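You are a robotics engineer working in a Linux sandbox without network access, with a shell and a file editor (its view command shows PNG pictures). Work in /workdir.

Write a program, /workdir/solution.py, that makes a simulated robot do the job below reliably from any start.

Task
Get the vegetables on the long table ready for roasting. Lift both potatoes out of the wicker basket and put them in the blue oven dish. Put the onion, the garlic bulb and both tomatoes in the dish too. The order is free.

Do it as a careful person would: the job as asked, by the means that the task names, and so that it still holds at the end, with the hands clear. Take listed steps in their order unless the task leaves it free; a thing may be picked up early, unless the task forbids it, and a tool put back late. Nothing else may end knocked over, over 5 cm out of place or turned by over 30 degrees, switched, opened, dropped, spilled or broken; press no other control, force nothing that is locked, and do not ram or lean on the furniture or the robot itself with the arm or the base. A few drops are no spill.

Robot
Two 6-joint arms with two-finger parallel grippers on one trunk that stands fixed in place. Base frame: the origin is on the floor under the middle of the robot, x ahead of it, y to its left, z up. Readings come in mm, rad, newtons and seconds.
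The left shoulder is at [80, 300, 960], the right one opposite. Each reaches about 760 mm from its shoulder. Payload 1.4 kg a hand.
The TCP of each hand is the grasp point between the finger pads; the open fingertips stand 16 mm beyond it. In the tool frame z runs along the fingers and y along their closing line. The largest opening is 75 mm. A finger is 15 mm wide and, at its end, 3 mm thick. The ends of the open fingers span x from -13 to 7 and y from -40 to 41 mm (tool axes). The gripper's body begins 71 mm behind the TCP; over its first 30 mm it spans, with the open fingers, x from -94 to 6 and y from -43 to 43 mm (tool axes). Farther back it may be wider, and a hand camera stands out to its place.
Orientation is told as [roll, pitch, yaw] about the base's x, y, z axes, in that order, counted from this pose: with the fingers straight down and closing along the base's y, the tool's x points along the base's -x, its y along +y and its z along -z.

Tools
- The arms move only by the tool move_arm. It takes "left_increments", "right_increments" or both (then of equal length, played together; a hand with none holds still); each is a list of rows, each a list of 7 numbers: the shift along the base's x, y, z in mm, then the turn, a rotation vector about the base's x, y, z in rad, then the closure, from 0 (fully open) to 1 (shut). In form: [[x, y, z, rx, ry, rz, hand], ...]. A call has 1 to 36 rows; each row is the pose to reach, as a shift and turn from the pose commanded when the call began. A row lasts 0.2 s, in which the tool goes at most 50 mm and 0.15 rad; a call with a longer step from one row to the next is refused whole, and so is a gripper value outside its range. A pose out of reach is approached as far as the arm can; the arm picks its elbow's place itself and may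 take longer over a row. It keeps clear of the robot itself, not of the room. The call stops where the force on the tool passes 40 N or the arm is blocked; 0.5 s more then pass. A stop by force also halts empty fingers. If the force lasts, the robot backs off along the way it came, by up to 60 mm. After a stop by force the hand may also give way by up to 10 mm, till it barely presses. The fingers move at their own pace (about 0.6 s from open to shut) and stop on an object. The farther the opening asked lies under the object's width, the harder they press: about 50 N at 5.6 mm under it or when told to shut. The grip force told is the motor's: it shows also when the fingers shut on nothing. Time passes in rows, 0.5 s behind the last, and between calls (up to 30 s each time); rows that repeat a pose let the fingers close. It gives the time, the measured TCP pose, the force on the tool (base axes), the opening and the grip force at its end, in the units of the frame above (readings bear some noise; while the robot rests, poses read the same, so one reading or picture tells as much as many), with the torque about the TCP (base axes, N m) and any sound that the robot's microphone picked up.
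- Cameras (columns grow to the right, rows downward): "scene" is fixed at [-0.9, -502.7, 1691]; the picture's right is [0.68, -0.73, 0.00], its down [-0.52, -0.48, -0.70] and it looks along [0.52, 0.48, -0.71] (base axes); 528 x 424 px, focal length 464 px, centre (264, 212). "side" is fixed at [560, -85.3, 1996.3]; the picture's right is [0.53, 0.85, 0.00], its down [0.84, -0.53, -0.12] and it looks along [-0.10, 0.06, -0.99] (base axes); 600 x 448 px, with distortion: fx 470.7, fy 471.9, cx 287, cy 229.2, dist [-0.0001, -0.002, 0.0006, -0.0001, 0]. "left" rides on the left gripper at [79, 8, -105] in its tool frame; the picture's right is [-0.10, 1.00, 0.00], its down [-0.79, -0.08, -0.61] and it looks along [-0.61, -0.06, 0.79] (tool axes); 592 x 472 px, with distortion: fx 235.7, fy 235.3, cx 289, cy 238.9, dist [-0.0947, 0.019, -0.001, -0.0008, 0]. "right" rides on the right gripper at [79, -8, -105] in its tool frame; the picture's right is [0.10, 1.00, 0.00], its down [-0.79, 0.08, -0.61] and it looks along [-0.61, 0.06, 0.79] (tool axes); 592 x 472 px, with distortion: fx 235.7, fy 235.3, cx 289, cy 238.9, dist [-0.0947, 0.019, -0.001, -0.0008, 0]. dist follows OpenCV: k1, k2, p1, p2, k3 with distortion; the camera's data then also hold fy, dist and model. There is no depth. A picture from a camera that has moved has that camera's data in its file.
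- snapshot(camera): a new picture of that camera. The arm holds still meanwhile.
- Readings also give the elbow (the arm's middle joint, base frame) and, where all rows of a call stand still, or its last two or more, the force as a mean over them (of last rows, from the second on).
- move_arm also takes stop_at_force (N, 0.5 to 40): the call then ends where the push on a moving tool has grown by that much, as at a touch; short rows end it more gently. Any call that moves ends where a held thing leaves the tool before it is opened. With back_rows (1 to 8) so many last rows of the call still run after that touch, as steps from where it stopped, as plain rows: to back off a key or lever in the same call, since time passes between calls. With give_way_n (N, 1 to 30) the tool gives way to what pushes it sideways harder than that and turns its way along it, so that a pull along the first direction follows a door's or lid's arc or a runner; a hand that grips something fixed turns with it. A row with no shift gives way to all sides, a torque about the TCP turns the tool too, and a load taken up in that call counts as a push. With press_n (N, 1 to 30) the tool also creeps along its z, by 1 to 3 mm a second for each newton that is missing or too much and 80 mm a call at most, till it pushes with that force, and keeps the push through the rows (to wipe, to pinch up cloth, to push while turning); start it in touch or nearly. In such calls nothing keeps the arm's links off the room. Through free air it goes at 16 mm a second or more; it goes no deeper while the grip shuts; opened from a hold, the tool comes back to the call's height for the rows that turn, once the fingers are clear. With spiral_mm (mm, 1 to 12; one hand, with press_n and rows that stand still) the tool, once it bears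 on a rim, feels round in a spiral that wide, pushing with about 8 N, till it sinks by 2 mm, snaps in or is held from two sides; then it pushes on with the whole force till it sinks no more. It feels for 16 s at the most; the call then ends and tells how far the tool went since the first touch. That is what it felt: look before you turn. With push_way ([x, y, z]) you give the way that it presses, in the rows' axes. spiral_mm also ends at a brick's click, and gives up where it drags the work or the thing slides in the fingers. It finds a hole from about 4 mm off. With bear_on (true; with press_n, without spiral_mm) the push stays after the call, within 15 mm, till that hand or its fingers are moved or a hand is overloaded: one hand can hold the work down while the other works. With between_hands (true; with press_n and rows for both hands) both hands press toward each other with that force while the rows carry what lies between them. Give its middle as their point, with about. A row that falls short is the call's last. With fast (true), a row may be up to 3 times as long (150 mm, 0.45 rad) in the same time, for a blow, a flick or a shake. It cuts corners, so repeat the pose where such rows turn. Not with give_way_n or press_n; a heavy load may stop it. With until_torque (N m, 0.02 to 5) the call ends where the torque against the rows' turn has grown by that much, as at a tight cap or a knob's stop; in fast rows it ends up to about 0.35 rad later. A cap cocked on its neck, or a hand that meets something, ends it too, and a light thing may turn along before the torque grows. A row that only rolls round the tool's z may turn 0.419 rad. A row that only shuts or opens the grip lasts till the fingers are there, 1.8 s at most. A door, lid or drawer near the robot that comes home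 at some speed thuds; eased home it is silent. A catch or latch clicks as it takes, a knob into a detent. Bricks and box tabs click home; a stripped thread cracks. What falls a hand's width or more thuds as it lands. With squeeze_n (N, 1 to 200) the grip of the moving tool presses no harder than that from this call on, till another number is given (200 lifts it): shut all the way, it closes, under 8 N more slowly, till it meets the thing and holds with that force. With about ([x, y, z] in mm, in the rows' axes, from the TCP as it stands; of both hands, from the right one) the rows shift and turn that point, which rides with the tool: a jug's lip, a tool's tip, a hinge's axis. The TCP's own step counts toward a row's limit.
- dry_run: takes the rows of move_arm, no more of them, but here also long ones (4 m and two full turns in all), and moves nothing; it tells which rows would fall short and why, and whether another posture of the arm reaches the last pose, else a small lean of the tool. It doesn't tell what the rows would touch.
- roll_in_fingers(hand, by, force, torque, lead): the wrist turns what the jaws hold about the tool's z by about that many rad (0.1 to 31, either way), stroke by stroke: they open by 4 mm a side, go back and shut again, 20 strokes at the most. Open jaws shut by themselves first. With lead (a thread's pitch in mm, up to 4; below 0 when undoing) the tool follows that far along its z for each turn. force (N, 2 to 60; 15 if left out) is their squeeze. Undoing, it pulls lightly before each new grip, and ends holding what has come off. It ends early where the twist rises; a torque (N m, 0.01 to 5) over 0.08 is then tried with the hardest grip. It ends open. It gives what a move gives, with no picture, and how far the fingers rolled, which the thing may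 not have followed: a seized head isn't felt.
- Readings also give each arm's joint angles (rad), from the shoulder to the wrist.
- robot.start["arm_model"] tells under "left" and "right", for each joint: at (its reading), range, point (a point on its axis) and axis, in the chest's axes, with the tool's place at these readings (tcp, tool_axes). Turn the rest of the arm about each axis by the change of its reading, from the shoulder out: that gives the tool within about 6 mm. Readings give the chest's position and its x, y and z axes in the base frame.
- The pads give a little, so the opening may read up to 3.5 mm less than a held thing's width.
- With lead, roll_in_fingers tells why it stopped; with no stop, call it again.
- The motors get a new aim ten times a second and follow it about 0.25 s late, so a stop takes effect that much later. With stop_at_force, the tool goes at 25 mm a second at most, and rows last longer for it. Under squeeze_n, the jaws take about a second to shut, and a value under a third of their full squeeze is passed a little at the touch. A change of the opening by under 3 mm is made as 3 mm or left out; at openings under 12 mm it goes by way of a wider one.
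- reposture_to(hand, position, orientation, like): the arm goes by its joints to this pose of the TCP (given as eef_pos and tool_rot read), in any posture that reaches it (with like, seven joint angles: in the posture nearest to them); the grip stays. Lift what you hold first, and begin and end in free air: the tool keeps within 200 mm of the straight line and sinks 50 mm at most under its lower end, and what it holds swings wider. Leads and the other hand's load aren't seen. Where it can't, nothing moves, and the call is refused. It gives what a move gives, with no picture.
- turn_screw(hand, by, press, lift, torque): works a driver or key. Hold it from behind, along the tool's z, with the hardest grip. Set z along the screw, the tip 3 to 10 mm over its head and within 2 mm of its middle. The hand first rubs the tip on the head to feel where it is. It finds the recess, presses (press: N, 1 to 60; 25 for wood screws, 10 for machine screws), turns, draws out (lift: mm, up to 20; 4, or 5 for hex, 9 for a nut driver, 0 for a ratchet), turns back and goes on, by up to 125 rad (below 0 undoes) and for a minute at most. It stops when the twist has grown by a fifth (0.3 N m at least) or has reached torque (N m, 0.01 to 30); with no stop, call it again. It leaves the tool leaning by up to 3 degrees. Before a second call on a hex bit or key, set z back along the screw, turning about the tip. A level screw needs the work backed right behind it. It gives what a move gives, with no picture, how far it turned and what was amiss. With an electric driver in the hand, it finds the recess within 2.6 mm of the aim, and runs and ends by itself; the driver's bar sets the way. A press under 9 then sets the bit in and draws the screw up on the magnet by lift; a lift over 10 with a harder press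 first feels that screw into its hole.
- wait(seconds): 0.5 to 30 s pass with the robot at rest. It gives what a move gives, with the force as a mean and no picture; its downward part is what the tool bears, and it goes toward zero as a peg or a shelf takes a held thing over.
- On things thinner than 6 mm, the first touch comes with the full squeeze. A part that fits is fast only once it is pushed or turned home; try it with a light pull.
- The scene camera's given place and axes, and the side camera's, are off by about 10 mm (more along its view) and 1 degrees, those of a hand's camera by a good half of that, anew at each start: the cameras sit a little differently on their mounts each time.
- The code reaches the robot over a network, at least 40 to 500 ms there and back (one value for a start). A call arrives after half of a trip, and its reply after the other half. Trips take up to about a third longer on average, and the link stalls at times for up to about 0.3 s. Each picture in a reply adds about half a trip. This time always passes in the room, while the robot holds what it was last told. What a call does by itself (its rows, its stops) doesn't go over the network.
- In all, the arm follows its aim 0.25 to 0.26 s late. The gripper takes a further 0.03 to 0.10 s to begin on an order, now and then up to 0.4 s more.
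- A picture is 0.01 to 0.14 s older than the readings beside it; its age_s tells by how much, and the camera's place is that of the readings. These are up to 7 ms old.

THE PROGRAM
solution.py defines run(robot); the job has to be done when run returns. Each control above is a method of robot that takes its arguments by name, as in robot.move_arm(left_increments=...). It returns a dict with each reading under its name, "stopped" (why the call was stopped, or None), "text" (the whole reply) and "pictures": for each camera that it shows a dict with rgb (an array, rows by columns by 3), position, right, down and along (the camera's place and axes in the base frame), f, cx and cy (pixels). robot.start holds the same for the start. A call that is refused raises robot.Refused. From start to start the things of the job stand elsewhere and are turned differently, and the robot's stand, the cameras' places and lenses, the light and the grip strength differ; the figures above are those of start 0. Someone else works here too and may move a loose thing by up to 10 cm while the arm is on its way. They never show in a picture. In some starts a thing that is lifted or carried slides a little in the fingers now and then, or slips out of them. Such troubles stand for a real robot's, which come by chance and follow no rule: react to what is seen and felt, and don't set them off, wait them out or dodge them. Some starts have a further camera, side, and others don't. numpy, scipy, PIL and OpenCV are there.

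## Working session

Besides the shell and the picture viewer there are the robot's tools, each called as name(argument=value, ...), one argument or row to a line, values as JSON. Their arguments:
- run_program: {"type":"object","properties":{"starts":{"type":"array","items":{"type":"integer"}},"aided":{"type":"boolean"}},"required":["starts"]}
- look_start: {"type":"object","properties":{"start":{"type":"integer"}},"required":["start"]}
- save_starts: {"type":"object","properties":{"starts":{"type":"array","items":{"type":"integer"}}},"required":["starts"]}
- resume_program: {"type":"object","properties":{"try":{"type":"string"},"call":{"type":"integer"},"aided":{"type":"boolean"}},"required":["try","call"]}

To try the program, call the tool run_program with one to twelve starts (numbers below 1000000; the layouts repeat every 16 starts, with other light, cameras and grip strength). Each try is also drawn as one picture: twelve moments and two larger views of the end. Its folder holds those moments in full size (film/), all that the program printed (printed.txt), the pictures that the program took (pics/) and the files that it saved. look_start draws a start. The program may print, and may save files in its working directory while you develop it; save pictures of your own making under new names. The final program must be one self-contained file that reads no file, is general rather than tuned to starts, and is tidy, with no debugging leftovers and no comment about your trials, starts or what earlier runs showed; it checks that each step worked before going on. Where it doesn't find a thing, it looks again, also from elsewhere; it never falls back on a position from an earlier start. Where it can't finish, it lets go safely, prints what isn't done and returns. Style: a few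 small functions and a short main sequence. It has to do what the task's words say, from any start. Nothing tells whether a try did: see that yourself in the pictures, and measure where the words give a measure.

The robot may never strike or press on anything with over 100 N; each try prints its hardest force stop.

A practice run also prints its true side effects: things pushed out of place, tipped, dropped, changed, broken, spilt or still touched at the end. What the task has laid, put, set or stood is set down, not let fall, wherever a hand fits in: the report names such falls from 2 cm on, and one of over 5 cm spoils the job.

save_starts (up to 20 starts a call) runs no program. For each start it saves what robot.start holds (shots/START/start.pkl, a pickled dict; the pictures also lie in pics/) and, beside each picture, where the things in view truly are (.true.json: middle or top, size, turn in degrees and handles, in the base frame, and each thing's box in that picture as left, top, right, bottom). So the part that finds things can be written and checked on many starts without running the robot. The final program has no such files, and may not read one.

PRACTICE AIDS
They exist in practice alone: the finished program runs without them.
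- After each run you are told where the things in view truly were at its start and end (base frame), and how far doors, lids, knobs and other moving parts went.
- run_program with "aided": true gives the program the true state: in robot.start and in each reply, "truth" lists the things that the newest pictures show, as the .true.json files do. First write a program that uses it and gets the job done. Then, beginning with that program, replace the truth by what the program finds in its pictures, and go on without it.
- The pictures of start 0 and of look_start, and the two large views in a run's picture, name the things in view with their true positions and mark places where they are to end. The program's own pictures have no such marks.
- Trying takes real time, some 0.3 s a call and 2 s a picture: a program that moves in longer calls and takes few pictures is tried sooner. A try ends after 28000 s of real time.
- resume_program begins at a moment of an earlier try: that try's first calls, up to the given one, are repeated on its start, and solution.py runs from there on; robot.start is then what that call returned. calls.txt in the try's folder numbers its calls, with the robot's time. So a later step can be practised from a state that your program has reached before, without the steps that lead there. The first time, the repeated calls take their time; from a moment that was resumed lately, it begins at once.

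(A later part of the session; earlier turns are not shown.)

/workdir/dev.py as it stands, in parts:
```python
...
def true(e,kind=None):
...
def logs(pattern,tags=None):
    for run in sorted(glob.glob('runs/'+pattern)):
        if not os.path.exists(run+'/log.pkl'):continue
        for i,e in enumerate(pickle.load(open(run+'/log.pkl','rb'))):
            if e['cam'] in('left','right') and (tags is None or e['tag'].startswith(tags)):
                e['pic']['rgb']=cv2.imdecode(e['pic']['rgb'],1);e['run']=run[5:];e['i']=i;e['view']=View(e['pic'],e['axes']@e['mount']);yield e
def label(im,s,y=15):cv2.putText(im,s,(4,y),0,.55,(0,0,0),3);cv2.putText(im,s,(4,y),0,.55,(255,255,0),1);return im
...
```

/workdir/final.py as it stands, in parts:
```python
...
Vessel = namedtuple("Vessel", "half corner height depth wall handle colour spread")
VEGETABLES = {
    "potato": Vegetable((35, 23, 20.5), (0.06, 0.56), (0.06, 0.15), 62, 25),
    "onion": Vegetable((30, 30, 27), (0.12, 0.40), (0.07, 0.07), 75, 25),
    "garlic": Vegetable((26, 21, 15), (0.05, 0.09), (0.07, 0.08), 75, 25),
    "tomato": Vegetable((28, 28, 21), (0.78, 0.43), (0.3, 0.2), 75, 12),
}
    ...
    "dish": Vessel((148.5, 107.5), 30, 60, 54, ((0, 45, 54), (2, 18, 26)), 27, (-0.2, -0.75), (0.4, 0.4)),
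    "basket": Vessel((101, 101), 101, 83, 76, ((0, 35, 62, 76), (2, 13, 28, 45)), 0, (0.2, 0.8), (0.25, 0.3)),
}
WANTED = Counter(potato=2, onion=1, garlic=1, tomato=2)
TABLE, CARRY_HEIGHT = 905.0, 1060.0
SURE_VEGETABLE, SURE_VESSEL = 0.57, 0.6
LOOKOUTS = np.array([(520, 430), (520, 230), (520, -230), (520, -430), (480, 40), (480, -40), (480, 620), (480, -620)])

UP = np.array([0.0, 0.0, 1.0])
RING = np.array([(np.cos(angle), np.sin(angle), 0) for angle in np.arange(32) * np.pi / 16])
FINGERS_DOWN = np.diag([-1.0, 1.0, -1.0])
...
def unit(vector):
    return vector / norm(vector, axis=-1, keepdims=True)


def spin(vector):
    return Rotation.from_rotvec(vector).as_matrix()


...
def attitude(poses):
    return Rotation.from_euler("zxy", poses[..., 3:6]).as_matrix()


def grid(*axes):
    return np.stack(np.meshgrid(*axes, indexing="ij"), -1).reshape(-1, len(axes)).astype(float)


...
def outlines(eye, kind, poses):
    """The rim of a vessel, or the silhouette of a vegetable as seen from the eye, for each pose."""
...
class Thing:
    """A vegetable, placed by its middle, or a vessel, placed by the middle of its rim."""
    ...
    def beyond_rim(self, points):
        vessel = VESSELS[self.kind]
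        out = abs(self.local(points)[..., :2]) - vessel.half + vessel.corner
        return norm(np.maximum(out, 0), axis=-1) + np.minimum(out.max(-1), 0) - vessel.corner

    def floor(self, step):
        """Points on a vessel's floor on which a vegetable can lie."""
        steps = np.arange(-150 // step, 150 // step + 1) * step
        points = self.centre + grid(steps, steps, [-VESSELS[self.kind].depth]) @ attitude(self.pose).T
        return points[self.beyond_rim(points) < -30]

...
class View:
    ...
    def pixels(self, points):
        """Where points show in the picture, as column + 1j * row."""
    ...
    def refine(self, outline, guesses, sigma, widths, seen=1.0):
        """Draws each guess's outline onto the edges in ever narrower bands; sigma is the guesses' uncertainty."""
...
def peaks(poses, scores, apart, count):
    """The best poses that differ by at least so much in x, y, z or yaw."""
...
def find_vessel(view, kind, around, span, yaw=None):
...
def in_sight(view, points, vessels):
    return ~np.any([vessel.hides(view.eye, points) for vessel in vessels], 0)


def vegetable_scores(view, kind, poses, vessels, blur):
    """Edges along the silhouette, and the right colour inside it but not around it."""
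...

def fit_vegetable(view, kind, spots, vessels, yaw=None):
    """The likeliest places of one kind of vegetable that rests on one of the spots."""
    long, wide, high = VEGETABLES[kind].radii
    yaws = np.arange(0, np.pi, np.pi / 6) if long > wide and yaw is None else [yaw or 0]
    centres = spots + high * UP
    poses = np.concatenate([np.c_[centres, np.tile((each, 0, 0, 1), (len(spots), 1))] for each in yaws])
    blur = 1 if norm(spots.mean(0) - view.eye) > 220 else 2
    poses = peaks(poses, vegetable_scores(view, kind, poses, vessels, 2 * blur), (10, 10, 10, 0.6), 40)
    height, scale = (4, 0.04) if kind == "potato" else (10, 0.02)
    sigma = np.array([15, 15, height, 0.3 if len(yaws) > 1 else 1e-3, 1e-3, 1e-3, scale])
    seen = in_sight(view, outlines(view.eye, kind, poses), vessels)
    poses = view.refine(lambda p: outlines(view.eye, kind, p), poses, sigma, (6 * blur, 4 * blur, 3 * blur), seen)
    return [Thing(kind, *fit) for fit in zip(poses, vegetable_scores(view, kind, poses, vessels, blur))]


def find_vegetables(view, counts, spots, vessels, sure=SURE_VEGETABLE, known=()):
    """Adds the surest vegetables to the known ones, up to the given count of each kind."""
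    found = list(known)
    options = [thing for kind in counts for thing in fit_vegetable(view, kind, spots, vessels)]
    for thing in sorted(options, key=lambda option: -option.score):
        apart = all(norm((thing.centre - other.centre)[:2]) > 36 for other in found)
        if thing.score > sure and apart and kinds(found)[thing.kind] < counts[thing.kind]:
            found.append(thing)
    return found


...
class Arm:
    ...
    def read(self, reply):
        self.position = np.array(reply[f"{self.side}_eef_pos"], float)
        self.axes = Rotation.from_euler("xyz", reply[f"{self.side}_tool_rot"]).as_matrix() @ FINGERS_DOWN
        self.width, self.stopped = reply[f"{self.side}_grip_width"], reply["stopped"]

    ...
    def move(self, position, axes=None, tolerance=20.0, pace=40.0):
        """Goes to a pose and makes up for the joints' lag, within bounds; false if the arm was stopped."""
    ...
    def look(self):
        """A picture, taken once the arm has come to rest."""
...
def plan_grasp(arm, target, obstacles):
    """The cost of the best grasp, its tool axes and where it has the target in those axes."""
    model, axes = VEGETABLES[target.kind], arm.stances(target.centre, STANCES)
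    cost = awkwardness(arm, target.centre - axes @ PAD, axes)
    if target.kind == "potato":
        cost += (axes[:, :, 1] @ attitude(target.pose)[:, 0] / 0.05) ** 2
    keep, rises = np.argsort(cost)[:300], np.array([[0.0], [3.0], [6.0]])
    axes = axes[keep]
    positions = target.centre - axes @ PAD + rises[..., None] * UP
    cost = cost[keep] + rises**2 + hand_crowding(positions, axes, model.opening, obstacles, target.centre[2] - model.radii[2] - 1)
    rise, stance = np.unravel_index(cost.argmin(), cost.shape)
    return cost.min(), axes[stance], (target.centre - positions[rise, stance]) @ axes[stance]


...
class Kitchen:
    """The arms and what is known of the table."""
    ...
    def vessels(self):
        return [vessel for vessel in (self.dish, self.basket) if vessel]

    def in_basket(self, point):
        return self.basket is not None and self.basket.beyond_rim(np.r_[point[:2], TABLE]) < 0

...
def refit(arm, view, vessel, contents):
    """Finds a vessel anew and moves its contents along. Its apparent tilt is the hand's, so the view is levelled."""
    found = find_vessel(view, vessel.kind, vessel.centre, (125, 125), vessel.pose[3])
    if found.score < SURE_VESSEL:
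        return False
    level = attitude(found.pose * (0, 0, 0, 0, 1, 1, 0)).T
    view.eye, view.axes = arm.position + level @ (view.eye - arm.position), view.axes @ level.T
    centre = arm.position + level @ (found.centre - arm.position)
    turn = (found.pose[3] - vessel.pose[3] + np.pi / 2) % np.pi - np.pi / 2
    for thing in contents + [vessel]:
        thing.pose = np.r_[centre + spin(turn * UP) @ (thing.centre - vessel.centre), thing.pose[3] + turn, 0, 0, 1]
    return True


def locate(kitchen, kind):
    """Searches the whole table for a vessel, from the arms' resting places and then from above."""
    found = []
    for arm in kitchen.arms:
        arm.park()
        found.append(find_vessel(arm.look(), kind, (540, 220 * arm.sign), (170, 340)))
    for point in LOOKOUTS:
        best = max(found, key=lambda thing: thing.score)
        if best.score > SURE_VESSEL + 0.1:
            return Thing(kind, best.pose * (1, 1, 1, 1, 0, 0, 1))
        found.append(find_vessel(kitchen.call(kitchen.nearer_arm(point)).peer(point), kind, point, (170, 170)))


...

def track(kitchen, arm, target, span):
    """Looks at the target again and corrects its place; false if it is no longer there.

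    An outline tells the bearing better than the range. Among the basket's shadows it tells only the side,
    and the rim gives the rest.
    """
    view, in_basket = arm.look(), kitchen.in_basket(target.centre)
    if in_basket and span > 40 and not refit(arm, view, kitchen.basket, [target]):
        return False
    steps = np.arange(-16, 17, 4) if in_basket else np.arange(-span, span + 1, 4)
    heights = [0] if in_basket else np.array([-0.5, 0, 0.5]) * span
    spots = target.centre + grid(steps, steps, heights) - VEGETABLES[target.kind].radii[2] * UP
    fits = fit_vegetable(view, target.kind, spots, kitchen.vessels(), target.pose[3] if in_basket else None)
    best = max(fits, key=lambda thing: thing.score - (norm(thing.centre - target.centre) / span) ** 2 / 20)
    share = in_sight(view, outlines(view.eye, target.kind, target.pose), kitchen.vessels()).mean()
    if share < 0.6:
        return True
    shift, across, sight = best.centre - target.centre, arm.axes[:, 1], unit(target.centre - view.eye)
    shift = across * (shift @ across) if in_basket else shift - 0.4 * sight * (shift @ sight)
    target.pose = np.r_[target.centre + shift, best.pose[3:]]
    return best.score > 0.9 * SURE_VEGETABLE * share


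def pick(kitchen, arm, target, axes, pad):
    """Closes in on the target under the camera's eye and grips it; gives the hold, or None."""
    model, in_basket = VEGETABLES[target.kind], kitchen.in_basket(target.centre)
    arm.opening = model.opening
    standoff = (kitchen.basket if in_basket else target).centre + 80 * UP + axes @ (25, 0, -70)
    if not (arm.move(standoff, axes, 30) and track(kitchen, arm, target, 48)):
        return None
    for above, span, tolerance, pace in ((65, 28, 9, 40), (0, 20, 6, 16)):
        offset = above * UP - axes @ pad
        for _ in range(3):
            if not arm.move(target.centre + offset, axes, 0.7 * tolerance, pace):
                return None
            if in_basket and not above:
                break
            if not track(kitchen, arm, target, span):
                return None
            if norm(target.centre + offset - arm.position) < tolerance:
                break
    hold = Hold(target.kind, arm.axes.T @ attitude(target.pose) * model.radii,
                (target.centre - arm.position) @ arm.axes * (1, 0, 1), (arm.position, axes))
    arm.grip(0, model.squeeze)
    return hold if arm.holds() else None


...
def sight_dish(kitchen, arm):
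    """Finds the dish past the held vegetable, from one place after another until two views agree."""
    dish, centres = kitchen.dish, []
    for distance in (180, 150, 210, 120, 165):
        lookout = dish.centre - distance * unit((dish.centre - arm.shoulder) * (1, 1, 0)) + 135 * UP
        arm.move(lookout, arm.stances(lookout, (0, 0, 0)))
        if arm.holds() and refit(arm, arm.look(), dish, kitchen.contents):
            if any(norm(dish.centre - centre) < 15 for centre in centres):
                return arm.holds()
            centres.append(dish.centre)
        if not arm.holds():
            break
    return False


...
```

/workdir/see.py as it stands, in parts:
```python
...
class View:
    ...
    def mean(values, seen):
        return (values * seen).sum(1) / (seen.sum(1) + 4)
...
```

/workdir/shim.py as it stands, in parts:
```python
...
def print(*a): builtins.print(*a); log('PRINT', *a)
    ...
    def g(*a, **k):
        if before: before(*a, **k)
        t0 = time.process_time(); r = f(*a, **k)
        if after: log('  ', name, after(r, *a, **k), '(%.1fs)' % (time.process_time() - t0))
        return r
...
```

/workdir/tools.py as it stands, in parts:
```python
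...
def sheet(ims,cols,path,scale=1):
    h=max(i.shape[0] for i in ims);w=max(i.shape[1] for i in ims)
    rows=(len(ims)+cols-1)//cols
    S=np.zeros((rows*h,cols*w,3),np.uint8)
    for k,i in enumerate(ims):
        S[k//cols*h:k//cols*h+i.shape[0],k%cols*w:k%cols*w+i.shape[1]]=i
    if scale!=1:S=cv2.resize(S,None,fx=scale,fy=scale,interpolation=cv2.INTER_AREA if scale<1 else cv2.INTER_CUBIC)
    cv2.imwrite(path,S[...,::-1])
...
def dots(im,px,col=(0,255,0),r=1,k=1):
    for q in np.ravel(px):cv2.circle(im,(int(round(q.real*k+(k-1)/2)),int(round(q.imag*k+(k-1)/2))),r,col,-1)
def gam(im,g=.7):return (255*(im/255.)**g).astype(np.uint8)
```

```bash
cd /workdir && python - <<'E'
s=open('final.py').read()
def rep(a,b):
    global s
    assert s.count(a)==1,(s.count(a),a)
    s=s.replace(a,b)
def between(a,b,new):
    global s
    i=s.index(a);j=s.index(b,i);s=s[:i]+new+s[j:]
rep('Vessel((101, 101), 101, 83, 76, ((0, 35, 62, 76), (2, 13, 28, 45))','Vessel((104, 104), 104, 87, 80, ((0, 39, 66, 80), (4, 16, 31, 48))')
rep('(0.06, 0.15), 62, 25)','(0.06, 0.15), 65, 25)')
between('def fit_vegetable','def find_vegetables','''def fit_vegetable(view, kind, spots, vessels):
    """The likeliest places of one kind of vegetable that rests on one of the spots; a lopsided potato counts as tilted."""
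    long, wide, high = VEGETABLES[kind].radii
    tilt, height = (0.3, 4) if kind == "potato" else (1e-3, 10)
    yaws = np.arange(12 if kind == "potato" else 6 if long > wide else 1) * np.pi / 6
    turns = np.c_[yaws, -tilt * np.sin(yaws), tilt * np.cos(yaws), np.ones_like(yaws)]
    poses = np.c_[np.tile(spots + high * UP, (len(turns), 1)), np.repeat(turns, len(spots), 0)]
    blur = 1 if norm(spots.mean(0) - view.eye) > 220 else 2
    poses = peaks(poses, vegetable_scores(view, kind, poses, vessels, 2 * blur), (10, 10, 10, 0.6), 60)
    sigma = np.array([15, 15, height, 0.3 if long > wide else 1e-3, tilt, tilt, 0.025])
    seen = in_sight(view, outlines(view.eye, kind, poses), vessels)
    poses = view.refine(lambda p: outlines(view.eye, kind, p), poses, sigma, (6 * blur, 4 * blur, 3 * blur), seen)
    scores = vegetable_scores(view, kind, poses, vessels, blur)
    return [Thing(kind, pose * UNTILTED, score) for pose, score in zip(poses, scores)]


''')
rep('''RING = np.array''','''UNTILTED = np.array([1, 1, 1, 1, 0, 0, 1])
RING = np.array''')
rep('best.pose * (1, 1, 1, 1, 0, 0, 1)','best.pose * UNTILTED')
between('def track','def pick','''def track(kitchen, arm, target, span):
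    """Looks at the target again and corrects its place; false if it is no longer there.

    An outline tells the bearing better than the range, so in the basket the height stays as the rim gave it.
    """
    view, in_basket = arm.look(), kitchen.in_basket(target.centre)
    share = in_sight(view, outlines(view.eye, target.kind, target.pose), kitchen.vessels()).mean()
    if share < 0.6:
        return True
    steps = np.arange(-span, span + 1, 4)
    heights = np.array([0] if in_basket else [-0.5, 0, 0.5]) * span - VEGETABLES[target.kind].radii[2]
    fits = fit_vegetable(view, target.kind, target.centre + grid(steps, steps, heights), kitchen.vessels())
    best = max(fits, key=lambda thing: thing.score - (norm(thing.centre - target.centre) / span) ** 2 / 10)
    shift, sight = best.centre - target.centre, unit(best.centre - view.eye)
    shift -= sight * (shift[2] / sight[2] if in_basket else 0.4 * shift @ sight)
    for thing in [target] + [kitchen.basket] * in_basket:
        thing.pose = np.r_[thing.centre + shift, thing.pose[3:]]
    return best.score > SURE_VEGETABLE * share


''')
rep('''        return self.basket is not None and self.basket.beyond_rim(np.r_[point[:2], TABLE]) < 0''','''        return bool(self.basket and self.basket.beyond_rim(point) < 0)''')
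rep('''    standoff = (kitchen.basket if in_basket else target).centre + 80 * UP + axes @ (25, 0, -70)
    if not (arm.move(standoff, axes, 30) and track(kitchen, arm, target, 48)):
''','''    standoff = target.centre + 80 * UP + axes @ (15, 0, -70)
    if not (arm.move(standoff, axes, 30) and track(kitchen, arm, target, 32 if in_basket else 48)):
''')
rep('np.array([[0.0], [3.0], [6.0]])','np.array([[0.0], [2.5], [5.0]])')
open('final.py','w').write(s)
E
cat > t43.py <<'E'
from dev import *
import time
ims=[];D=[];last=None
def K(vs):
    k=Kitchen.__new__(Kitchen);k.dish,k.basket=vs;return k
for n,e in enumerate(logs('012*',('basket','track48 potato','track28 potato'))):
    v=e['view'];vs=[Thing(*x) for x in e['args'][0]]
    arm=type('A',(),dict(position=e['pos'],axes=e['axes'],look=staticmethod(lambda:v)))
    if e['tag']=='basket':
        k=K(vs);refit(arm,v,k.basket,[]);t0=time.time();found=find_vegetables(v,Counter(potato=3),k.basket.floor(4),[k.basket],0.3);tgt=None
        T=true(e,'potato')
        print(e['run'][9:],e['i'],'basket',(k.basket.centre-true(e,'basket')[0].centre).round(),*['| %.2f %s yaw %.0f'%(f.score,min([f.centre-t.centre for t in T],key=norm,default=np.zeros(3)).round(),(np.degrees(f.pose[3])+90)%180-90) for f in found],'%.1fs'%(time.time()-t0))
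        continue
    old=Thing(*e['args'][1][0])
    if tgt is None:tgt=min(found,key=lambda f:norm((f.centre-old.centre)[:2]))
    T=min(true(e,'potato'),key=lambda x:norm(x.centre-tgt.centre))
    got=[];f=F.fit_vegetable;F.fit_vegetable=lambda *a:(got.extend(f(*a)),got)[1]
    ok=track(k,arm,tgt,32 if '48' in e['tag'] else 28);F.fit_vegetable=f
    print('      ',e['i'],e['tag'],ok,'%.2f'%max([g.score for g in got],default=0),(tgt.centre-T.centre).round())
    if '28' in e['tag']:
        im=gam(e['pic']['rgb'],.6).copy();dots(im,v.pixels(outlines(v.eye,'potato',tgt.pose[None])))
        c=int(v.pixels(tgt.centre).real);ims.append(label(im[40:220,c-90:c+90].copy(),'%s #%d'%(e['run'][9:],e['i'])))
sheet(ims,10,'v/a.png',1)
E
OMP_NUM_THREADS=1 python t43.py
```

```text
11 8 basket [-5.  6. -8.] | 1.21 [-3.  5. -7.] yaw 10 | 0.99 [ -7.   5. -11.] yaw 46 0.5s
       9 track48 potato True 0.89 [  4.   1. -11.]
       10 track28 potato True 1.03 [ 13.   1. -11.]
11 15 basket [-7.  4. -9.] | 1.23 [-5.  3. -8.] yaw 7 | 0.38 [-33. -23. -10.] yaw 65 0.5s
       16 track48 potato True 1.17 [ 7.  6. -8.]
       17 track28 potato True 1.18 [ 7.  5. -8.]
13 8 basket [ -5.  15. -12.] | 1.18 [ -4.  15. -11.] yaw 10 | 0.92 [  2.  14. -15.] yaw -4 0.5s
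       9 track48 potato True 1.06 [ -4.   2. -11.]
       10 track28 potato True 1.25 [  4.   3. -11.]
13 15 basket [-2. 12. -7.] | 0.90 [-0. 10. -9.] yaw 49 | 0.35 [39. 10. -8.] yaw 22 | 0.31 [ 20. 104.  -8.] yaw -1 0.4s
       16 track48 potato True 0.79 [-2. -3. -9.]
       17 track28 potato True 0.91 [ 9. -2. -9.]
14 8 basket [ -7.  16. -17.] | 1.22 [ -6.  15. -15.] yaw 6 | 0.93 [ -2.  13. -18.] yaw 3 0.5s
       9 track48 potato True 1.14 [ -1.   2. -15.]
       10 track28 potato True 1.22 [  9.   5. -15.]
       11 track28 potato True 1.31 [  9.   3. -15.]
14 16 basket [ 1. 12. -8.] | 0.97 [ 2. 10. -8.] yaw 16 | 0.40 [63. 26. -9.] yaw -68 | 0.36 [ 24. 103. -10.] yaw -3 0.5s
       17 track48 potato True 0.90 [-1. -3. -8.]
       18 track28 potato True 0.92 [ 5. -1. -8.]
15 8 basket [-2.  2. -5.] | 1.25 [ 1.  1. -4.] yaw 5 | 0.99 [-3.  3. -6.] yaw 17 0.5s
       9 track48 potato True 0.96 [ 4.  2. -6.]
       10 track28 potato True 1.03 [ 3.  3. -6.]
       11 track28 potato True 1.07 [ 9.  4. -6.]
15 16 basket [-3.  2. -5.] | 1.24 [-1.  1. -3.] yaw -0 | 0.33 [ 58. -54.  -4.] yaw 61 | 0.32 [-11. -47.  -4.] yaw -28 0.4s
       17 track48 potato True 1.15 [ 4.  4. -3.]
       18 track28 potato True 1.29 [ 2.  3. -3.]
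15 21 basket [-3.  0. -4.] | 0.45 [  23. -292.   -5.] yaw 1 | 0.42 [ -20. -265.   -5.] yaw 65 | 0.32 [  55. -304.   -5.] yaw 56 0.7s
16 8 basket [-2.  8. -7.] | 1.26 [-0.  8. -6.] yaw 10 | 0.97 [ 0.  9. -9.] yaw 9 0.4s
       9 track48 potato True 1.15 [ 7.  7. -6.]
       10 track28 potato True 1.27 [ 6.  4. -6.]
16 15 basket [ -5.   5. -10.] | 0.91 [ -1.   5. -11.] yaw 4 | 0.39 [ 19.  98. -12.] yaw -8 | 0.36 [ 54.  22. -11.] yaw -69 0.5s
       16 track48 potato True 0.87 [ 17.   4. -11.]
       17 track28 potato True 0.93 [ 20.   1. -11.]
17 8 basket [-5. 10. -0.] | 1.22 [-5.  7.  0.] yaw 7 | 0.97 [ 5.  9. -2.] yaw -17 0.4s
       9 track48 potato True 1.11 [ 4. -4.  0.]
       10 track28 potato True 1.29 [2. 0. 0.]
17 11 basket [-4. 10.  0.] | 1.25 [-3.  8.  1.] yaw 7 | 0.97 [-2. 10. -2.] yaw 15 0.5s
       12 track48 potato True 0.93 [ 9. -3. -2.]
       13 track28 potato True 0.90 [ 0. -3. -2.]
       14 track28 potato True 1.06 [ 2. -2. -2.]
17 15 basket [-9. 11. -5.] | 1.23 [-8.  9. -3.] yaw 0 | 0.96 [-4. 11. -6.] yaw 16 0.5s
       16 track48 potato True 1.16 [ 7. -2. -3.]
       17 track28 potato True 1.27 [ 4.  2. -3.]
17 22 basket [-7. 13. -4.] | 0.93 [ 6. 14. -3.] yaw -2 | 0.33 [ 16. 107.  -4.] yaw 3 0.4s
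       23 track48 potato True 0.90 [ 7. -4. -3.]
       24 track28 potato True 1.05 [ 3. -4. -3.]
18 8 basket [ -4.   5. -12.] | 1.24 [ -1.   4. -10.] yaw 2 | 1.00 [ -3.   6. -13.] yaw 12 0.4s
       9 track48 potato True 1.18 [  7.  -5. -10.]
       10 track28 potato True 1.10 [ 10.   2. -10.]
18 16 basket [ -4.   4. -13.] | 1.00 [ -4.   4. -14.] yaw 14 | 0.40 [ 23.  97. -14.] yaw -3 | 0.38 [ 24. -19. -14.] yaw -59 0.4s
       17 track48 potato True 0.88 [ 11. -11. -14.]
       18 track28 potato True 0.87 [  9.  -4. -14.]
       19 track28 potato True 0.93 [ 24.  -3. -14.]
19 8 basket [-7.  3. -1.] | 1.20 [-6.  2. -0.] yaw 5 | 0.94 [-7.  2. -3.] yaw 21 0.4s
       9 track48 potato True 1.08 [18.  2. -0.]
       10 track28 potato True 1.05 [10.  2. -0.]
19 11 basket [-8.  2. -2.] | 1.23 [-5.  3. -5.] yaw 6 | 0.92 [-6.  3. -3.] yaw 14 0.4s
       12 track48 potato True 1.10 [21.  1. -5.]
       13 track28 potato True 1.05 [15.  3. -5.]
19 18 basket [-9.  2. -3.] | 0.86 [ 4.  2. -4.] yaw -20 | 0.37 [18. 95. -5.] yaw -3 0.5s
       19 track48 potato True 0.87 [21. -1. -4.]
       20 track28 potato True 0.96 [ 9. -2. -4.]
       21 track28 potato True 0.94 [ 9.  0. -4.]
       22 track28 potato True 1.00 [ 9. -1. -4.]
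20 8 basket [-7. 14. -1.] | 1.21 [-6. 14. -1.] yaw 6 | 0.96 [ 1. 14. -3.] yaw 6 0.4s
       9 track48 potato True 1.16 [ 2. -3. -1.]
       10 track28 potato True 1.28 [ 0. -0. -1.]
       11 track28 potato True 1.28 [ 1. -0. -1.]
20 16 basket [-6. 15.  1.] | 0.97 [-4. 14. -1.] yaw 41 | 0.33 [ 17. 111.   1.] yaw -4 | 0.33 [39. 15. -0.] yaw 4 0.5s
       17 track48 potato True 0.89 [ 4. -2. -1.]
       18 track28 potato True 0.96 [ 5. -3. -1.]
22 8 basket [-1. -1.  0.] | 1.23 [ 3. -2.  1.] yaw 8 | 0.99 [-0. -0. -1.] yaw 13 0.4s
       9 track48 potato True 1.14 [ 9. 13.  1.]
       10 track28 potato True 1.29 [2. 6. 1.]
22 15 basket [-4. -3. -4.] | 0.96 [-3. -4. -6.] yaw 13 | 0.39 [58.  6. -6.] yaw -82 0.4s
       16 track48 potato True 0.86 [ 6. 10. -6.]
       17 track28 potato True 0.92 [ 7.  1. -6.]
5 8 basket [-10.  12.   5.] | 1.21 [-9. 12.  6.] yaw 17 | 1.02 [-8. 11.  2.] yaw 36 0.5s
       9 track48 potato True 1.01 [26.  5.  6.]
       10 track28 potato True 1.10 [22.  5.  6.]
5 11 basket [-8.  7. 10.] | 1.24 [-7.  5.  9.] yaw 10 | 0.96 [-7.  5.  8.] yaw 43 0.5s
       12 track48 potato True 0.91 [26.  2.  8.]
       13 track28 potato True 1.02 [27. -2.  8.]
       14 track28 potato True 0.99 [27. -3.  8.]
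5 19 basket [-10.  11.   5.] | 1.23 [-9. 13.  4.] yaw 16 | 0.31 [-17. -35.   3.] yaw 2 0.5s
       20 track48 potato True 1.06 [30.  5.  4.]
       21 track28 potato True 1.14 [26.  8.  4.]
5 22 basket [-10.   6.   9.] | 1.05 [-5.  6.  7.] yaw -4 | 0.44 [ 23. -18.   9.] yaw -36 0.5s
       23 track48 potato True 1.11 [28.  4.  7.]
       24 track28 potato True 1.13 [20.  1.  7.]
7 8 basket [-7.  4. -4.] | 1.28 [-6.  1. -3.] yaw 6 | 1.00 [-8.  2. -6.] yaw 38 0.5s
       9 track48 potato True 1.14 [ 13. -19.  -3.]
       10 track28 potato True 1.26 [11. -6. -3.]
7 11 basket [-6.  5. -3.] | 1.24 [-6.  1. -2.] yaw -1 | 0.96 [ 1.  2. -6.] yaw 0 0.5s
       12 track48 potato True 1.15 [  9. -22.  -2.]
       13 track28 potato True 1.24 [ 6. -7. -2.]
7 18 basket [-7.  4. -4.] | 0.94 [-1.  0. -7.] yaw -0 | 0.37 [15. 96. -7.] yaw -3 | 0.32 [55. 17. -6.] yaw -71 0.5s
       19 track48 potato True 0.89 [ 25. -24.  -7.]
       20 track28 potato True 0.95 [ 22. -14.  -7.]
       21 track28 potato True 0.92 [ 29. -11.  -7.]
```

View /workdir/v/a.png

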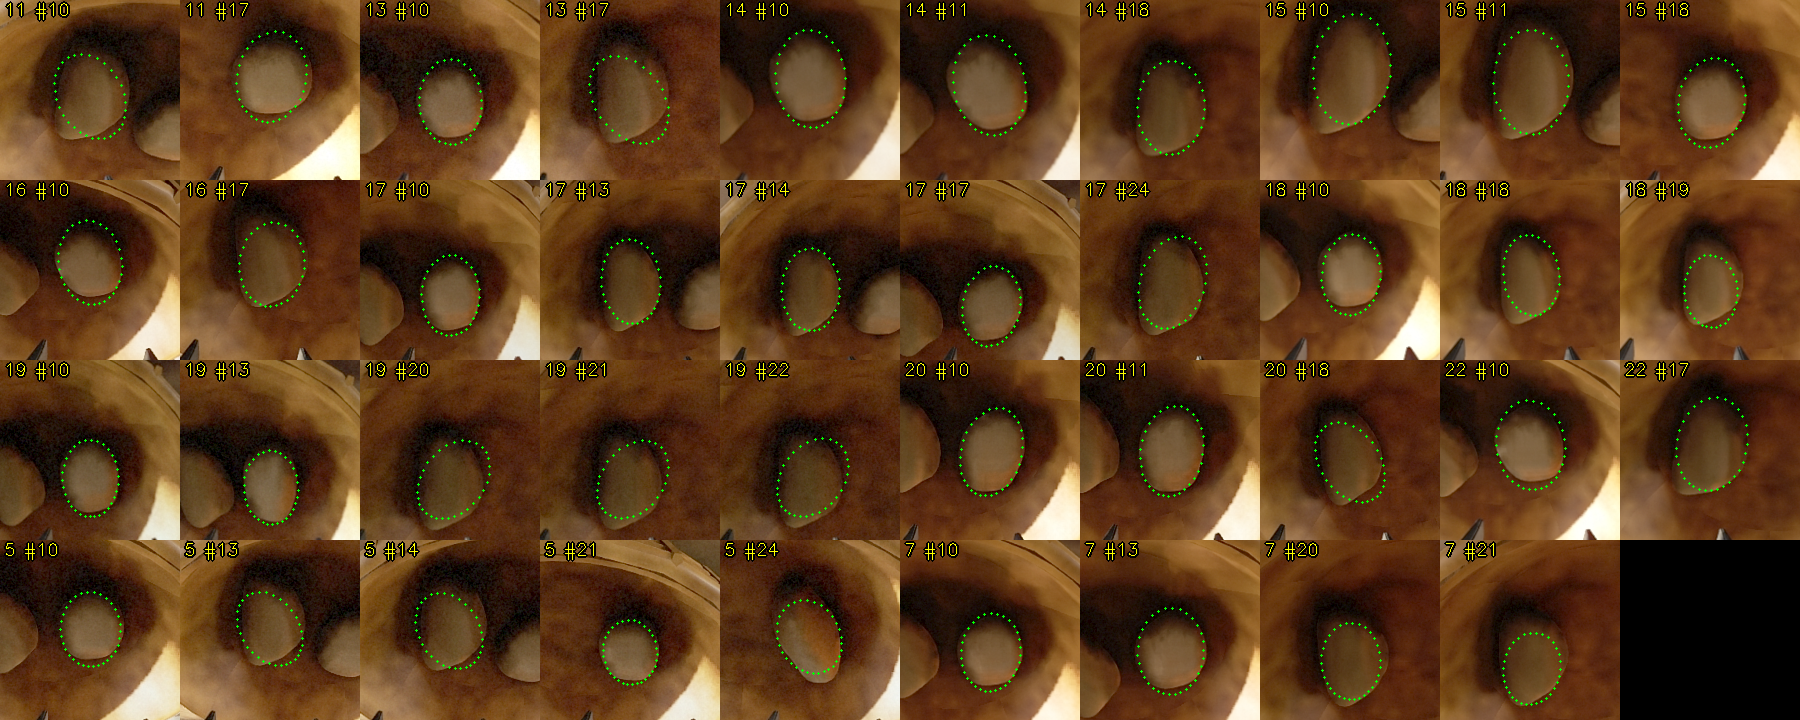

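```bash
cd /workdir && cat > t44.py <<'E'
from dev import *
rows=[];pl=None
for e in logs('012*',('place','down')):
    if e['tag'].startswith('place'):pl=e;continue
    k=pl['tag'].split()[1]
    vs,pad,shape=pl['args'];d=Thing(*vs[0]);T=true(pl,'dish')[0]
    f=find_vessel(pl['view'],'dish',d.centre,(90,90),d.pose[3])
    lev=attitude(f.pose*(0,0,0,0,1,1,0)).T
    q=min(true(e,k),key=lambda t:norm(t.centre-e['pos']))
    # where the true release point appears in the lookout's frame, raw and levelled
    raw=f.centre+attitude(f.pose)@(spin(-T.pose[3]*UP)@(q.centre-T.centre)*(np.array([1,1,1]) if np.cos(f.pose[3]-T.pose[3])>0 else np.array([-1,-1,1])))
    levd=pl['pos']+lev@(raw-pl['pos'])
    rows.append(dict(run=e['run'][9:],k=k,cam=e['cam'],raw=raw-q.centre,lev=levd-q.centre,act=e['pos']+e['axes']@pad-q.centre,tilt=np.degrees(f.pose[4:6]),axes=e['axes']))
pickle.dump(rows,open('t44.pkl','wb'))
R=[r for r in rows if r['k']!='potato']
for r in R:
    if norm(r['tilt'])>3:print(r['run'],r['k'],r['tilt'].round(),'raw',r['raw'].round(),'lev',r['lev'].round(),'act',r['act'].round())
raw,lev,act=(np.array([r[k] for r in R]) for k in('raw','lev','act'))
for f in(0,.25,.5,.75,1):
    d=raw+f*(lev-raw)-act;print(f,d.mean(0),d.std(0))
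E
OMP_NUM_THREADS=1 python t44.py; python - <<'E'
import sys;sys.path.insert(0,'/workdir')
import os;os.chdir('/workdir')
from dev import *
seen=set()
for e in logs('012*','locate'):
    if (e['run'],e['cam']) not in seen:seen.add((e['run'],e['cam']));print(e['run'][9:],e['cam'][0],e['mount'].round(),end=' | ')
E
```

```text
11 tomato [-1. -4.] raw [  1. -12.  16.] lev [-10. -10.   9.] act [  1. -12.  13.]
11 onion [-1. -3.] raw [  8. -13.  20.] lev [  0. -12.  12.] act [ 0. -4. 13.]
11 garlic [-0. -3.] raw [  8. -11.  17.] lev [ 0. -9. 13.] act [-2. -6.  9.]
14 tomato [-0. -3.] raw [ 9. -2.  2.] lev [ 0. -1. -4.] act [ 6. -7.  0.]
17 tomato [-1. -4.] raw [ 6. -4.  3.] lev [-4. -0. -7.] act [ 2. -5.  2.]
17 onion [-2. -4.] raw [10. -6.  1.] lev [-1. -1. -7.] act [-2. -5.  4.]
18 tomato [-3. -1.] raw [10. -2.  8.] lev [ 7.  6. -2.] act [ 0. -4.  2.]
18 tomato [-3. -1.] raw [-4. -1. -1.] lev [-8.  9. -4.] act [  8. -10.  -9.]
20 onion [-2. -3.] raw [ 8. -4.  2.] lev [-0.  2. -9.] act [-4. -5. -3.]
22 tomato [ 4. -2.] raw [ 4.  6. -8.] lev [-1. -5.  0.] act [13. -6. -1.]
22 tomato [ 4. -2.] raw [ 8.  3. -2.] lev [ 3. -7. -1.] act [ 7. -4.  3.]
22 onion [ 4. -2.] raw [10.  2.  3.] lev [ 5. -9. -1.] act [ 5. -2. -2.]
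22 garlic [ 4. -2.] raw [10.  5. -0.] lev [ 5. -6. -1.] act [ 7.  0. -4.]
5 tomato [-3.  3.] raw [ -8.   7. -21.] lev [  2.  15. -13.] act [ 21.  -1. -18.]
5 tomato [-3.  4.] raw [-13.   5. -22.] lev [ -2.  13. -13.] act [ 9.  1. -9.]
5 garlic [-3.  4.] raw [ -8.   4. -17.] lev [  2.  12. -13.] act [ -7.  15. -10.]
5 onion [-3.  3.] raw [ -9.   1. -17.] lev [ -1.  10. -15.] act [  5.   9. -12.]
7 tomato [-4. -2.] raw [  8. -21.  36.] lev [  3. -10.  18.] act [ -3. -18.  22.]
7 tomato [-5. -3.] raw [  6. -24.  29.] lev [ -0. -11.  17.] act [  2. -21.  18.]
7 onion [-5. -2.] raw [  2. -20.  25.] lev [-3. -9. 17.] act [ -2. -14.  19.]
7 garlic [-4. -2.] raw [ -3. -22.  26.] lev [ -9. -13.  22.] act [ -5. -17.  11.]
0 [-1.22  1.13  1.54] [8.73 5.62 6.08]
0.25 [-1.92  1.56  0.9 ] [7.91 5.17 5.21]
0.5 [-2.62  2.    0.26] [7.25 5.07 4.57]
0.75 [-3.32  2.44 -0.38] [6.79 5.35 4.28]
1 [-4.01  2.88 -1.02] [6.58 5.95 4.39]
11 l [-7.  1.  1.] | 11 r [-6.  1.  7.] | 13 l [ 3. -4. 12.] | 13 r [-1. -1.  8.] | 14 l [ 4. -1.  3.] | 14 r [-1.  9.  9.] | 15 l [-1.  1. -5.] | 15 r [-3.  0.  8.] | 16 l [ 0.  4. -2.] | 16 r [-3. -0. -7.] | 17 l [-1. -8. -0.] | 17 r [-1. -5. -1.] | 18 l [-3. -2.  6.] | 18 r [-4.  4. -5.] | 19 l [-8.  2.  1.] | 19 r [ 2.  7. -2.] | 20 l [10.  5. -6.] | 20 r [ 1. -2. -7.] | 22 l [-13.  -4.   4.] | 22 r [-7.  2. -3.] | 5 l [-9. -4.  3.] | 5 r [ 5. -0. -6.] | 7 l [ 2.  3. 10.] | 7 r [5. 2. 9.] | 
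```

```bash
cd /workdir && python - <<'E'
s=open('final.py').read()
def rep(a,b):
    global s
    assert s.count(a)==1,(s.count(a),a)
    s=s.replace(a,b)
def between(a,b,new):
    global s
    i=s.index(a);j=s.index(b,i);s=s[:i]+new+s[j:]
between('def fit_vegetable','    poses = np.c_[np.tile','''def fit_vegetable(view, kind, spots, vessels, yaw=None):
    """The likeliest places of one kind of vegetable on the spots. With a known yaw, a lopsided one may seem tilted."""
    long, wide, high = VEGETABLES[kind].radii
    if yaw is None:
        tilt, turns = 1e-3, grid(np.arange(6 if long > wide else 1) * np.pi / 6, [0], [0], [1])
    else:
        tilt, turns = 0.2, [(yaw, -pitch * np.sin(yaw), pitch * np.cos(yaw), 1) for pitch in (-0.4, 0, 0.4)]
''')
rep('''np.array([15, 15, height, 0.3 if long > wide else 1e-3, tilt, tilt, 0.025])''','''np.array([15, 15, 4 if kind == "potato" else 10, 0.25 if long > wide else 1e-3, tilt, tilt, 0.025])''')
rep('''    fits = fit_vegetable(view, target.kind, target.centre + grid(steps, steps, heights), kitchen.vessels())
''','''    yaw = target.pose[3] if target.kind == "potato" else None
    fits = fit_vegetable(view, target.kind, target.centre + grid(steps, steps, heights), kitchen.vessels(), yaw)
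''')
rep('''    view.eye, view.axes = arm.position + level @ (view.eye - arm.position), view.axes @ level.T
    centre = arm.position + level @ (found.centre - arm.position)
''','''    pivot = 0.6 * arm.position + 0.4 * found.centre
    view.eye, view.axes = pivot + level @ (view.eye - pivot), view.axes @ level.T
    centre = pivot + level @ (found.centre - pivot)
''')
open('final.py','w').write(s)
E
OMP_NUM_THREADS=1 python t43.py | grep -v track48 | cut -c1-100
```

```text
11 8 basket [-5.  5. -8.] | 1.17 [-4.  4. -9.] yaw 8 | 0.96 [ -4.   5. -11.] yaw 22 0.3s
       10 track28 potato True 1.03 [ 12.   2. -11.]
11 15 basket [-6.  3. -9.] | 1.15 [-5.  2. -9.] yaw 6 | 0.33 [ 23. -96.  -9.] yaw 60 0.3s
       17 track28 potato True 1.13 [ 8.  6. -9.]
13 8 basket [ -5.  14. -13.] | 1.14 [ -4.  13. -13.] yaw 11 | 0.91 [  2.  13. -14.] yaw -5 | 0.30 [ 
       10 track28 potato True 1.26 [  5.   3. -13.]
13 15 basket [-3. 13. -7.] | 0.79 [ 5. 10. -9.] yaw -8 | 0.31 [-22. 102.  -9.] yaw -1 | 0.30 [50. 46
       17 track28 potato True 0.91 [11. -2. -9.]
14 8 basket [ -6.  13. -17.] | 1.20 [ -6.  12. -16.] yaw 6 | 0.95 [ -6.  12. -18.] yaw 20 | 0.35 [ 5
       10 track28 potato True 1.18 [ 11.   5. -16.]
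       11 track28 potato True 1.28 [ 10.   3. -16.]
14 16 basket [-1. 11. -9.] | 0.90 [  5.   8. -10.] yaw -3 | 0.39 [ 23. 101. -10.] yaw -2 | 0.34 [ 60
       18 track28 potato True 0.90 [ 14.  -0. -10.]
15 8 basket [-2.  0. -4.] | 1.20 [ 2. -0. -4.] yaw 3 | 0.92 [-0.  0. -6.] yaw 6 | 0.31 [60. 12. -6.]
       10 track28 potato True 1.06 [ 6.  2. -6.]
       11 track28 potato True 1.09 [ 9.  4. -6.]
15 16 basket [-2.  0. -4.] | 1.19 [-0. -0. -4.] yaw -1 | 0.34 [ -9. -49.  -4.] yaw -28 | 0.30 [ 73. 
       18 track28 potato True 1.29 [ 4.  3. -4.]
15 21 basket [-2. -1. -4.] | 0.41 [  21. -295.   -4.] yaw 25 | 0.39 [ -19. -266.   -5.] yaw 62 | 0.3
16 8 basket [-2.  7. -7.] | 1.21 [ 1.  7. -8.] yaw 11 | 0.97 [ 0.  7. -9.] yaw 16 | 0.31 [61. 22. -9
       10 track28 potato True 1.26 [ 8.  4. -8.]
16 15 basket [-4.  5. -9.] | 0.86 [ 5.  5. -9.] yaw -4 | 0.35 [ 22.  97. -11.] yaw -6 | 0.30 [ 58.  
       17 track28 potato True 0.94 [19.  1. -9.]
17 8 basket [-4.  8. -0.] | 1.20 [-4.  5. -0.] yaw 7 | 0.98 [ 7.  7. -3.] yaw -16 0.2s
       10 track28 potato True 1.29 [ 2.  1. -0.]
17 11 basket [-4.  8.  0.] | 1.18 [-4.  5.  0.] yaw 2 | 0.95 [-2.  8. -1.] yaw 17 | 0.40 [ 26. -16. 
       13 track28 potato True 1.08 [ 2. -3. -1.]
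       14 track28 potato True 1.08 [ 2. -2. -1.]
17 15 basket [-7.  8. -4.] | 1.07 [-6.  7. -5.] yaw -10 | 0.87 [ 7. 10. -3.] yaw 0 | 0.33 [53. 25. -
       17 track28 potato True 1.09 [ 6.  2. -5.]
17 22 basket [-6. 10. -3.] | 0.91 [ 8. 12. -2.] yaw 1 | 0.31 [-58.  56.  -3.] yaw 66 | 0.31 [-29.   
       24 track28 potato True 0.96 [13. -3. -2.]
18 8 basket [ -4.   1. -13.] | 1.18 [ -2.   1. -12.] yaw 2 | 0.97 [ -1.   1. -13.] yaw 1 0.3s
       10 track28 potato True 1.10 [ 12.   3. -12.]
18 16 basket [ -5.   0. -13.] | 0.93 [  1.  -1. -14.] yaw -3 | 0.40 [ 23.  93. -14.] yaw -2 | 0.35 [
       18 track28 potato True 0.85 [ 24.  -4. -14.]
       19 track28 potato True 0.87 [ 22.  -3. -14.]
19 8 basket [-3. -0.  1.] | 1.21 [-2. -1.  2.] yaw 4 | 0.91 [ 6. -1. -2.] yaw -17 0.3s
       10 track28 potato True 1.07 [9. 2. 2.]
19 11 basket [-4. -0.  1.] | 1.21 [-0. -0. -1.] yaw 5 | 0.87 [ 1. -2. -1.] yaw -2 0.3s
       13 track28 potato True 1.06 [ 9.  2. -1.]
19 18 basket [-4. -1. -0.] | 0.85 [ 6.  0. -1.] yaw -4 | 0.36 [23. 92. -1.] yaw -5 | 0.32 [49. 32. -
       20 track28 potato True 0.92 [14. -2. -1.]
       21 track28 potato True 0.90 [15.  1. -1.]
       22 track28 potato True 0.89 [12.  0. -1.]
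20 8 basket [-5. 12. -1.] | 1.20 [-4. 11. -1.] yaw 8 | 0.96 [ 4. 12. -2.] yaw 1 0.3s
       10 track28 potato True 1.28 [-0.  0. -1.]
       11 track28 potato True 1.28 [ 1. -0. -1.]
20 16 basket [-5. 12.  1.] | 0.92 [ 9. 13. -0.] yaw 0 | 0.31 [50. 49. -0.] yaw 84 | 0.30 [-59.  59. 
       18 track28 potato True 0.97 [ 5. -2. -0.]
22 8 basket [ 0. -1.  1.] | 1.18 [ 4. -3.  0.] yaw 7 | 0.95 [11. -2. -2.] yaw -21 | 0.36 [62. 12. -0
       10 track28 potato True 1.28 [3. 6. 0.]
22 15 basket [-2. -3. -2.] | 0.89 [ 4. -6. -4.] yaw -10 | 0.35 [-6. 46. -4.] yaw 40 | 0.35 [27. 88. 
       17 track28 potato True 0.92 [20.  1. -4.]
5 8 basket [-5.  9.  8.] | 1.18 [-5.  8.  8.] yaw 9 | 1.01 [-2.  9.  6.] yaw 27 0.3s
       10 track28 potato True 1.24 [16.  4.  8.]
5 11 basket [-4.  6. 13.] | 1.23 [-3.  4. 12.] yaw 9 | 0.93 [ 5.  5. 12.] yaw -3 0.3s
       13 track28 potato True 1.01 [21. -2. 12.]
       14 track28 potato True 1.04 [23. -4. 12.]
5 19 basket [-5.  8.  8.] | 1.19 [-5.  9.  7.] yaw 10 | 0.37 [-12. -37.   6.] yaw 4 0.3s
       21 track28 potato True 1.07 [21.  6.  7.]
5 22 basket [-5.  5. 12.] | 1.02 [ 1.  5. 12.] yaw -7 | 0.40 [ 28. -19.  13.] yaw -37 0.3s
       24 track28 potato True 1.11 [15.  2. 12.]
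7 8 basket [-7. -1. -4.] | 1.25 [-6. -4. -5.] yaw 5 | 1.00 [-6. -2. -6.] yaw 23 | 0.33 [-73.  -2.  -
       10 track28 potato True 1.25 [12. -5. -5.]
7 11 basket [-6.  0. -3.] | 1.21 [-6. -3. -3.] yaw -1 | 0.94 [ 1. -2. -5.] yaw -6 0.2s
       13 track28 potato True 1.23 [ 7. -6. -3.]
7 18 basket [-7. -0. -4.] | 0.95 [ 1. -4. -6.] yaw -5 | 0.37 [17. 91. -7.] yaw -4 | 0.36 [-61.  45. 
       20 track28 potato True 0.95 [ 24. -11.  -6.]
       21 track28 potato True 0.96 [24. -9. -6.]
```

View /workdir/v/a.png

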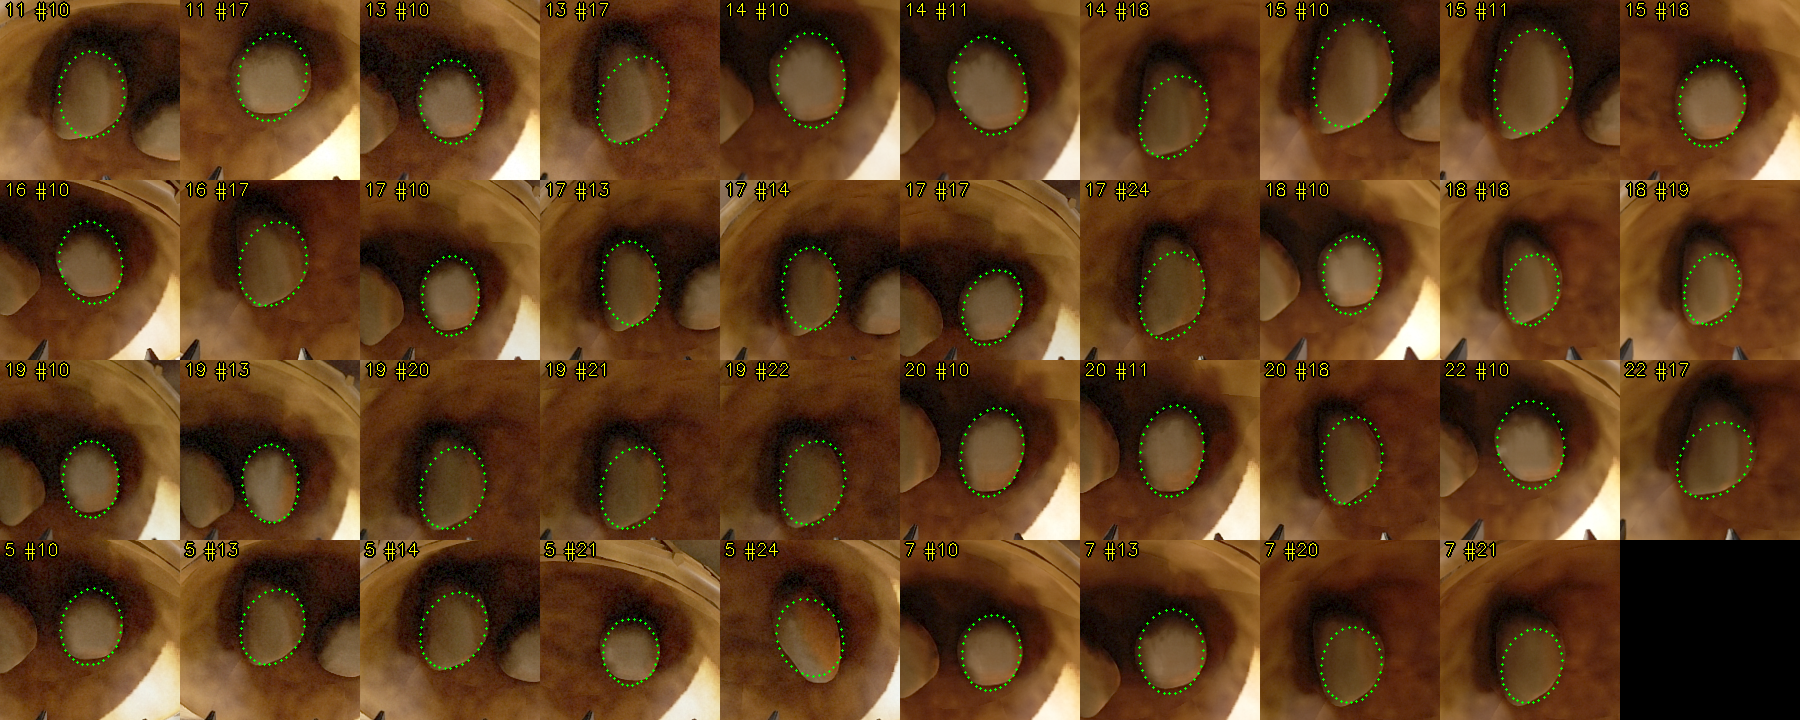

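```bash
cd /workdir && python - <<'E'
s=open('final.py').read()
def rep(a,b):
    global s
    assert s.count(a)==1,(s.count(a),a)
    s=s.replace(a,b)
rep('''    shift -= sight * (shift[2] / sight[2] if in_basket else 0.4 * shift @ sight)
''','''    if in_basket:
        shift = (shift - sight * (shift[2] - LIT_PART) / sight[2]) * LEVEL
    else:
        shift -= 0.4 * sight * (shift @ sight)
''')
rep('UP = np.array([0.0, 0.0, 1.0])','UP, LEVEL = np.array([0.0, 0.0, 1.0]), np.array([1.0, 1.0, 0.0])')
rep('* (1, 1, 0))','* LEVEL)')
rep('TABLE, CARRY_HEIGHT = 905.0, 1060.0\n','TABLE, CARRY_HEIGHT = 905.0, 1060.0\nLIT_PART = 5.0  # how far above its middle the lit part of a potato in the basket is centred\n')
open('final.py','w').write(s)
E
cat > only_potatoes.py <<'E'

WANTED = Counter(potato=2)
E
cat final.py shim.py only_potatoes.py > solution.py; python -c "import solution"
```

```text
(no output)
```

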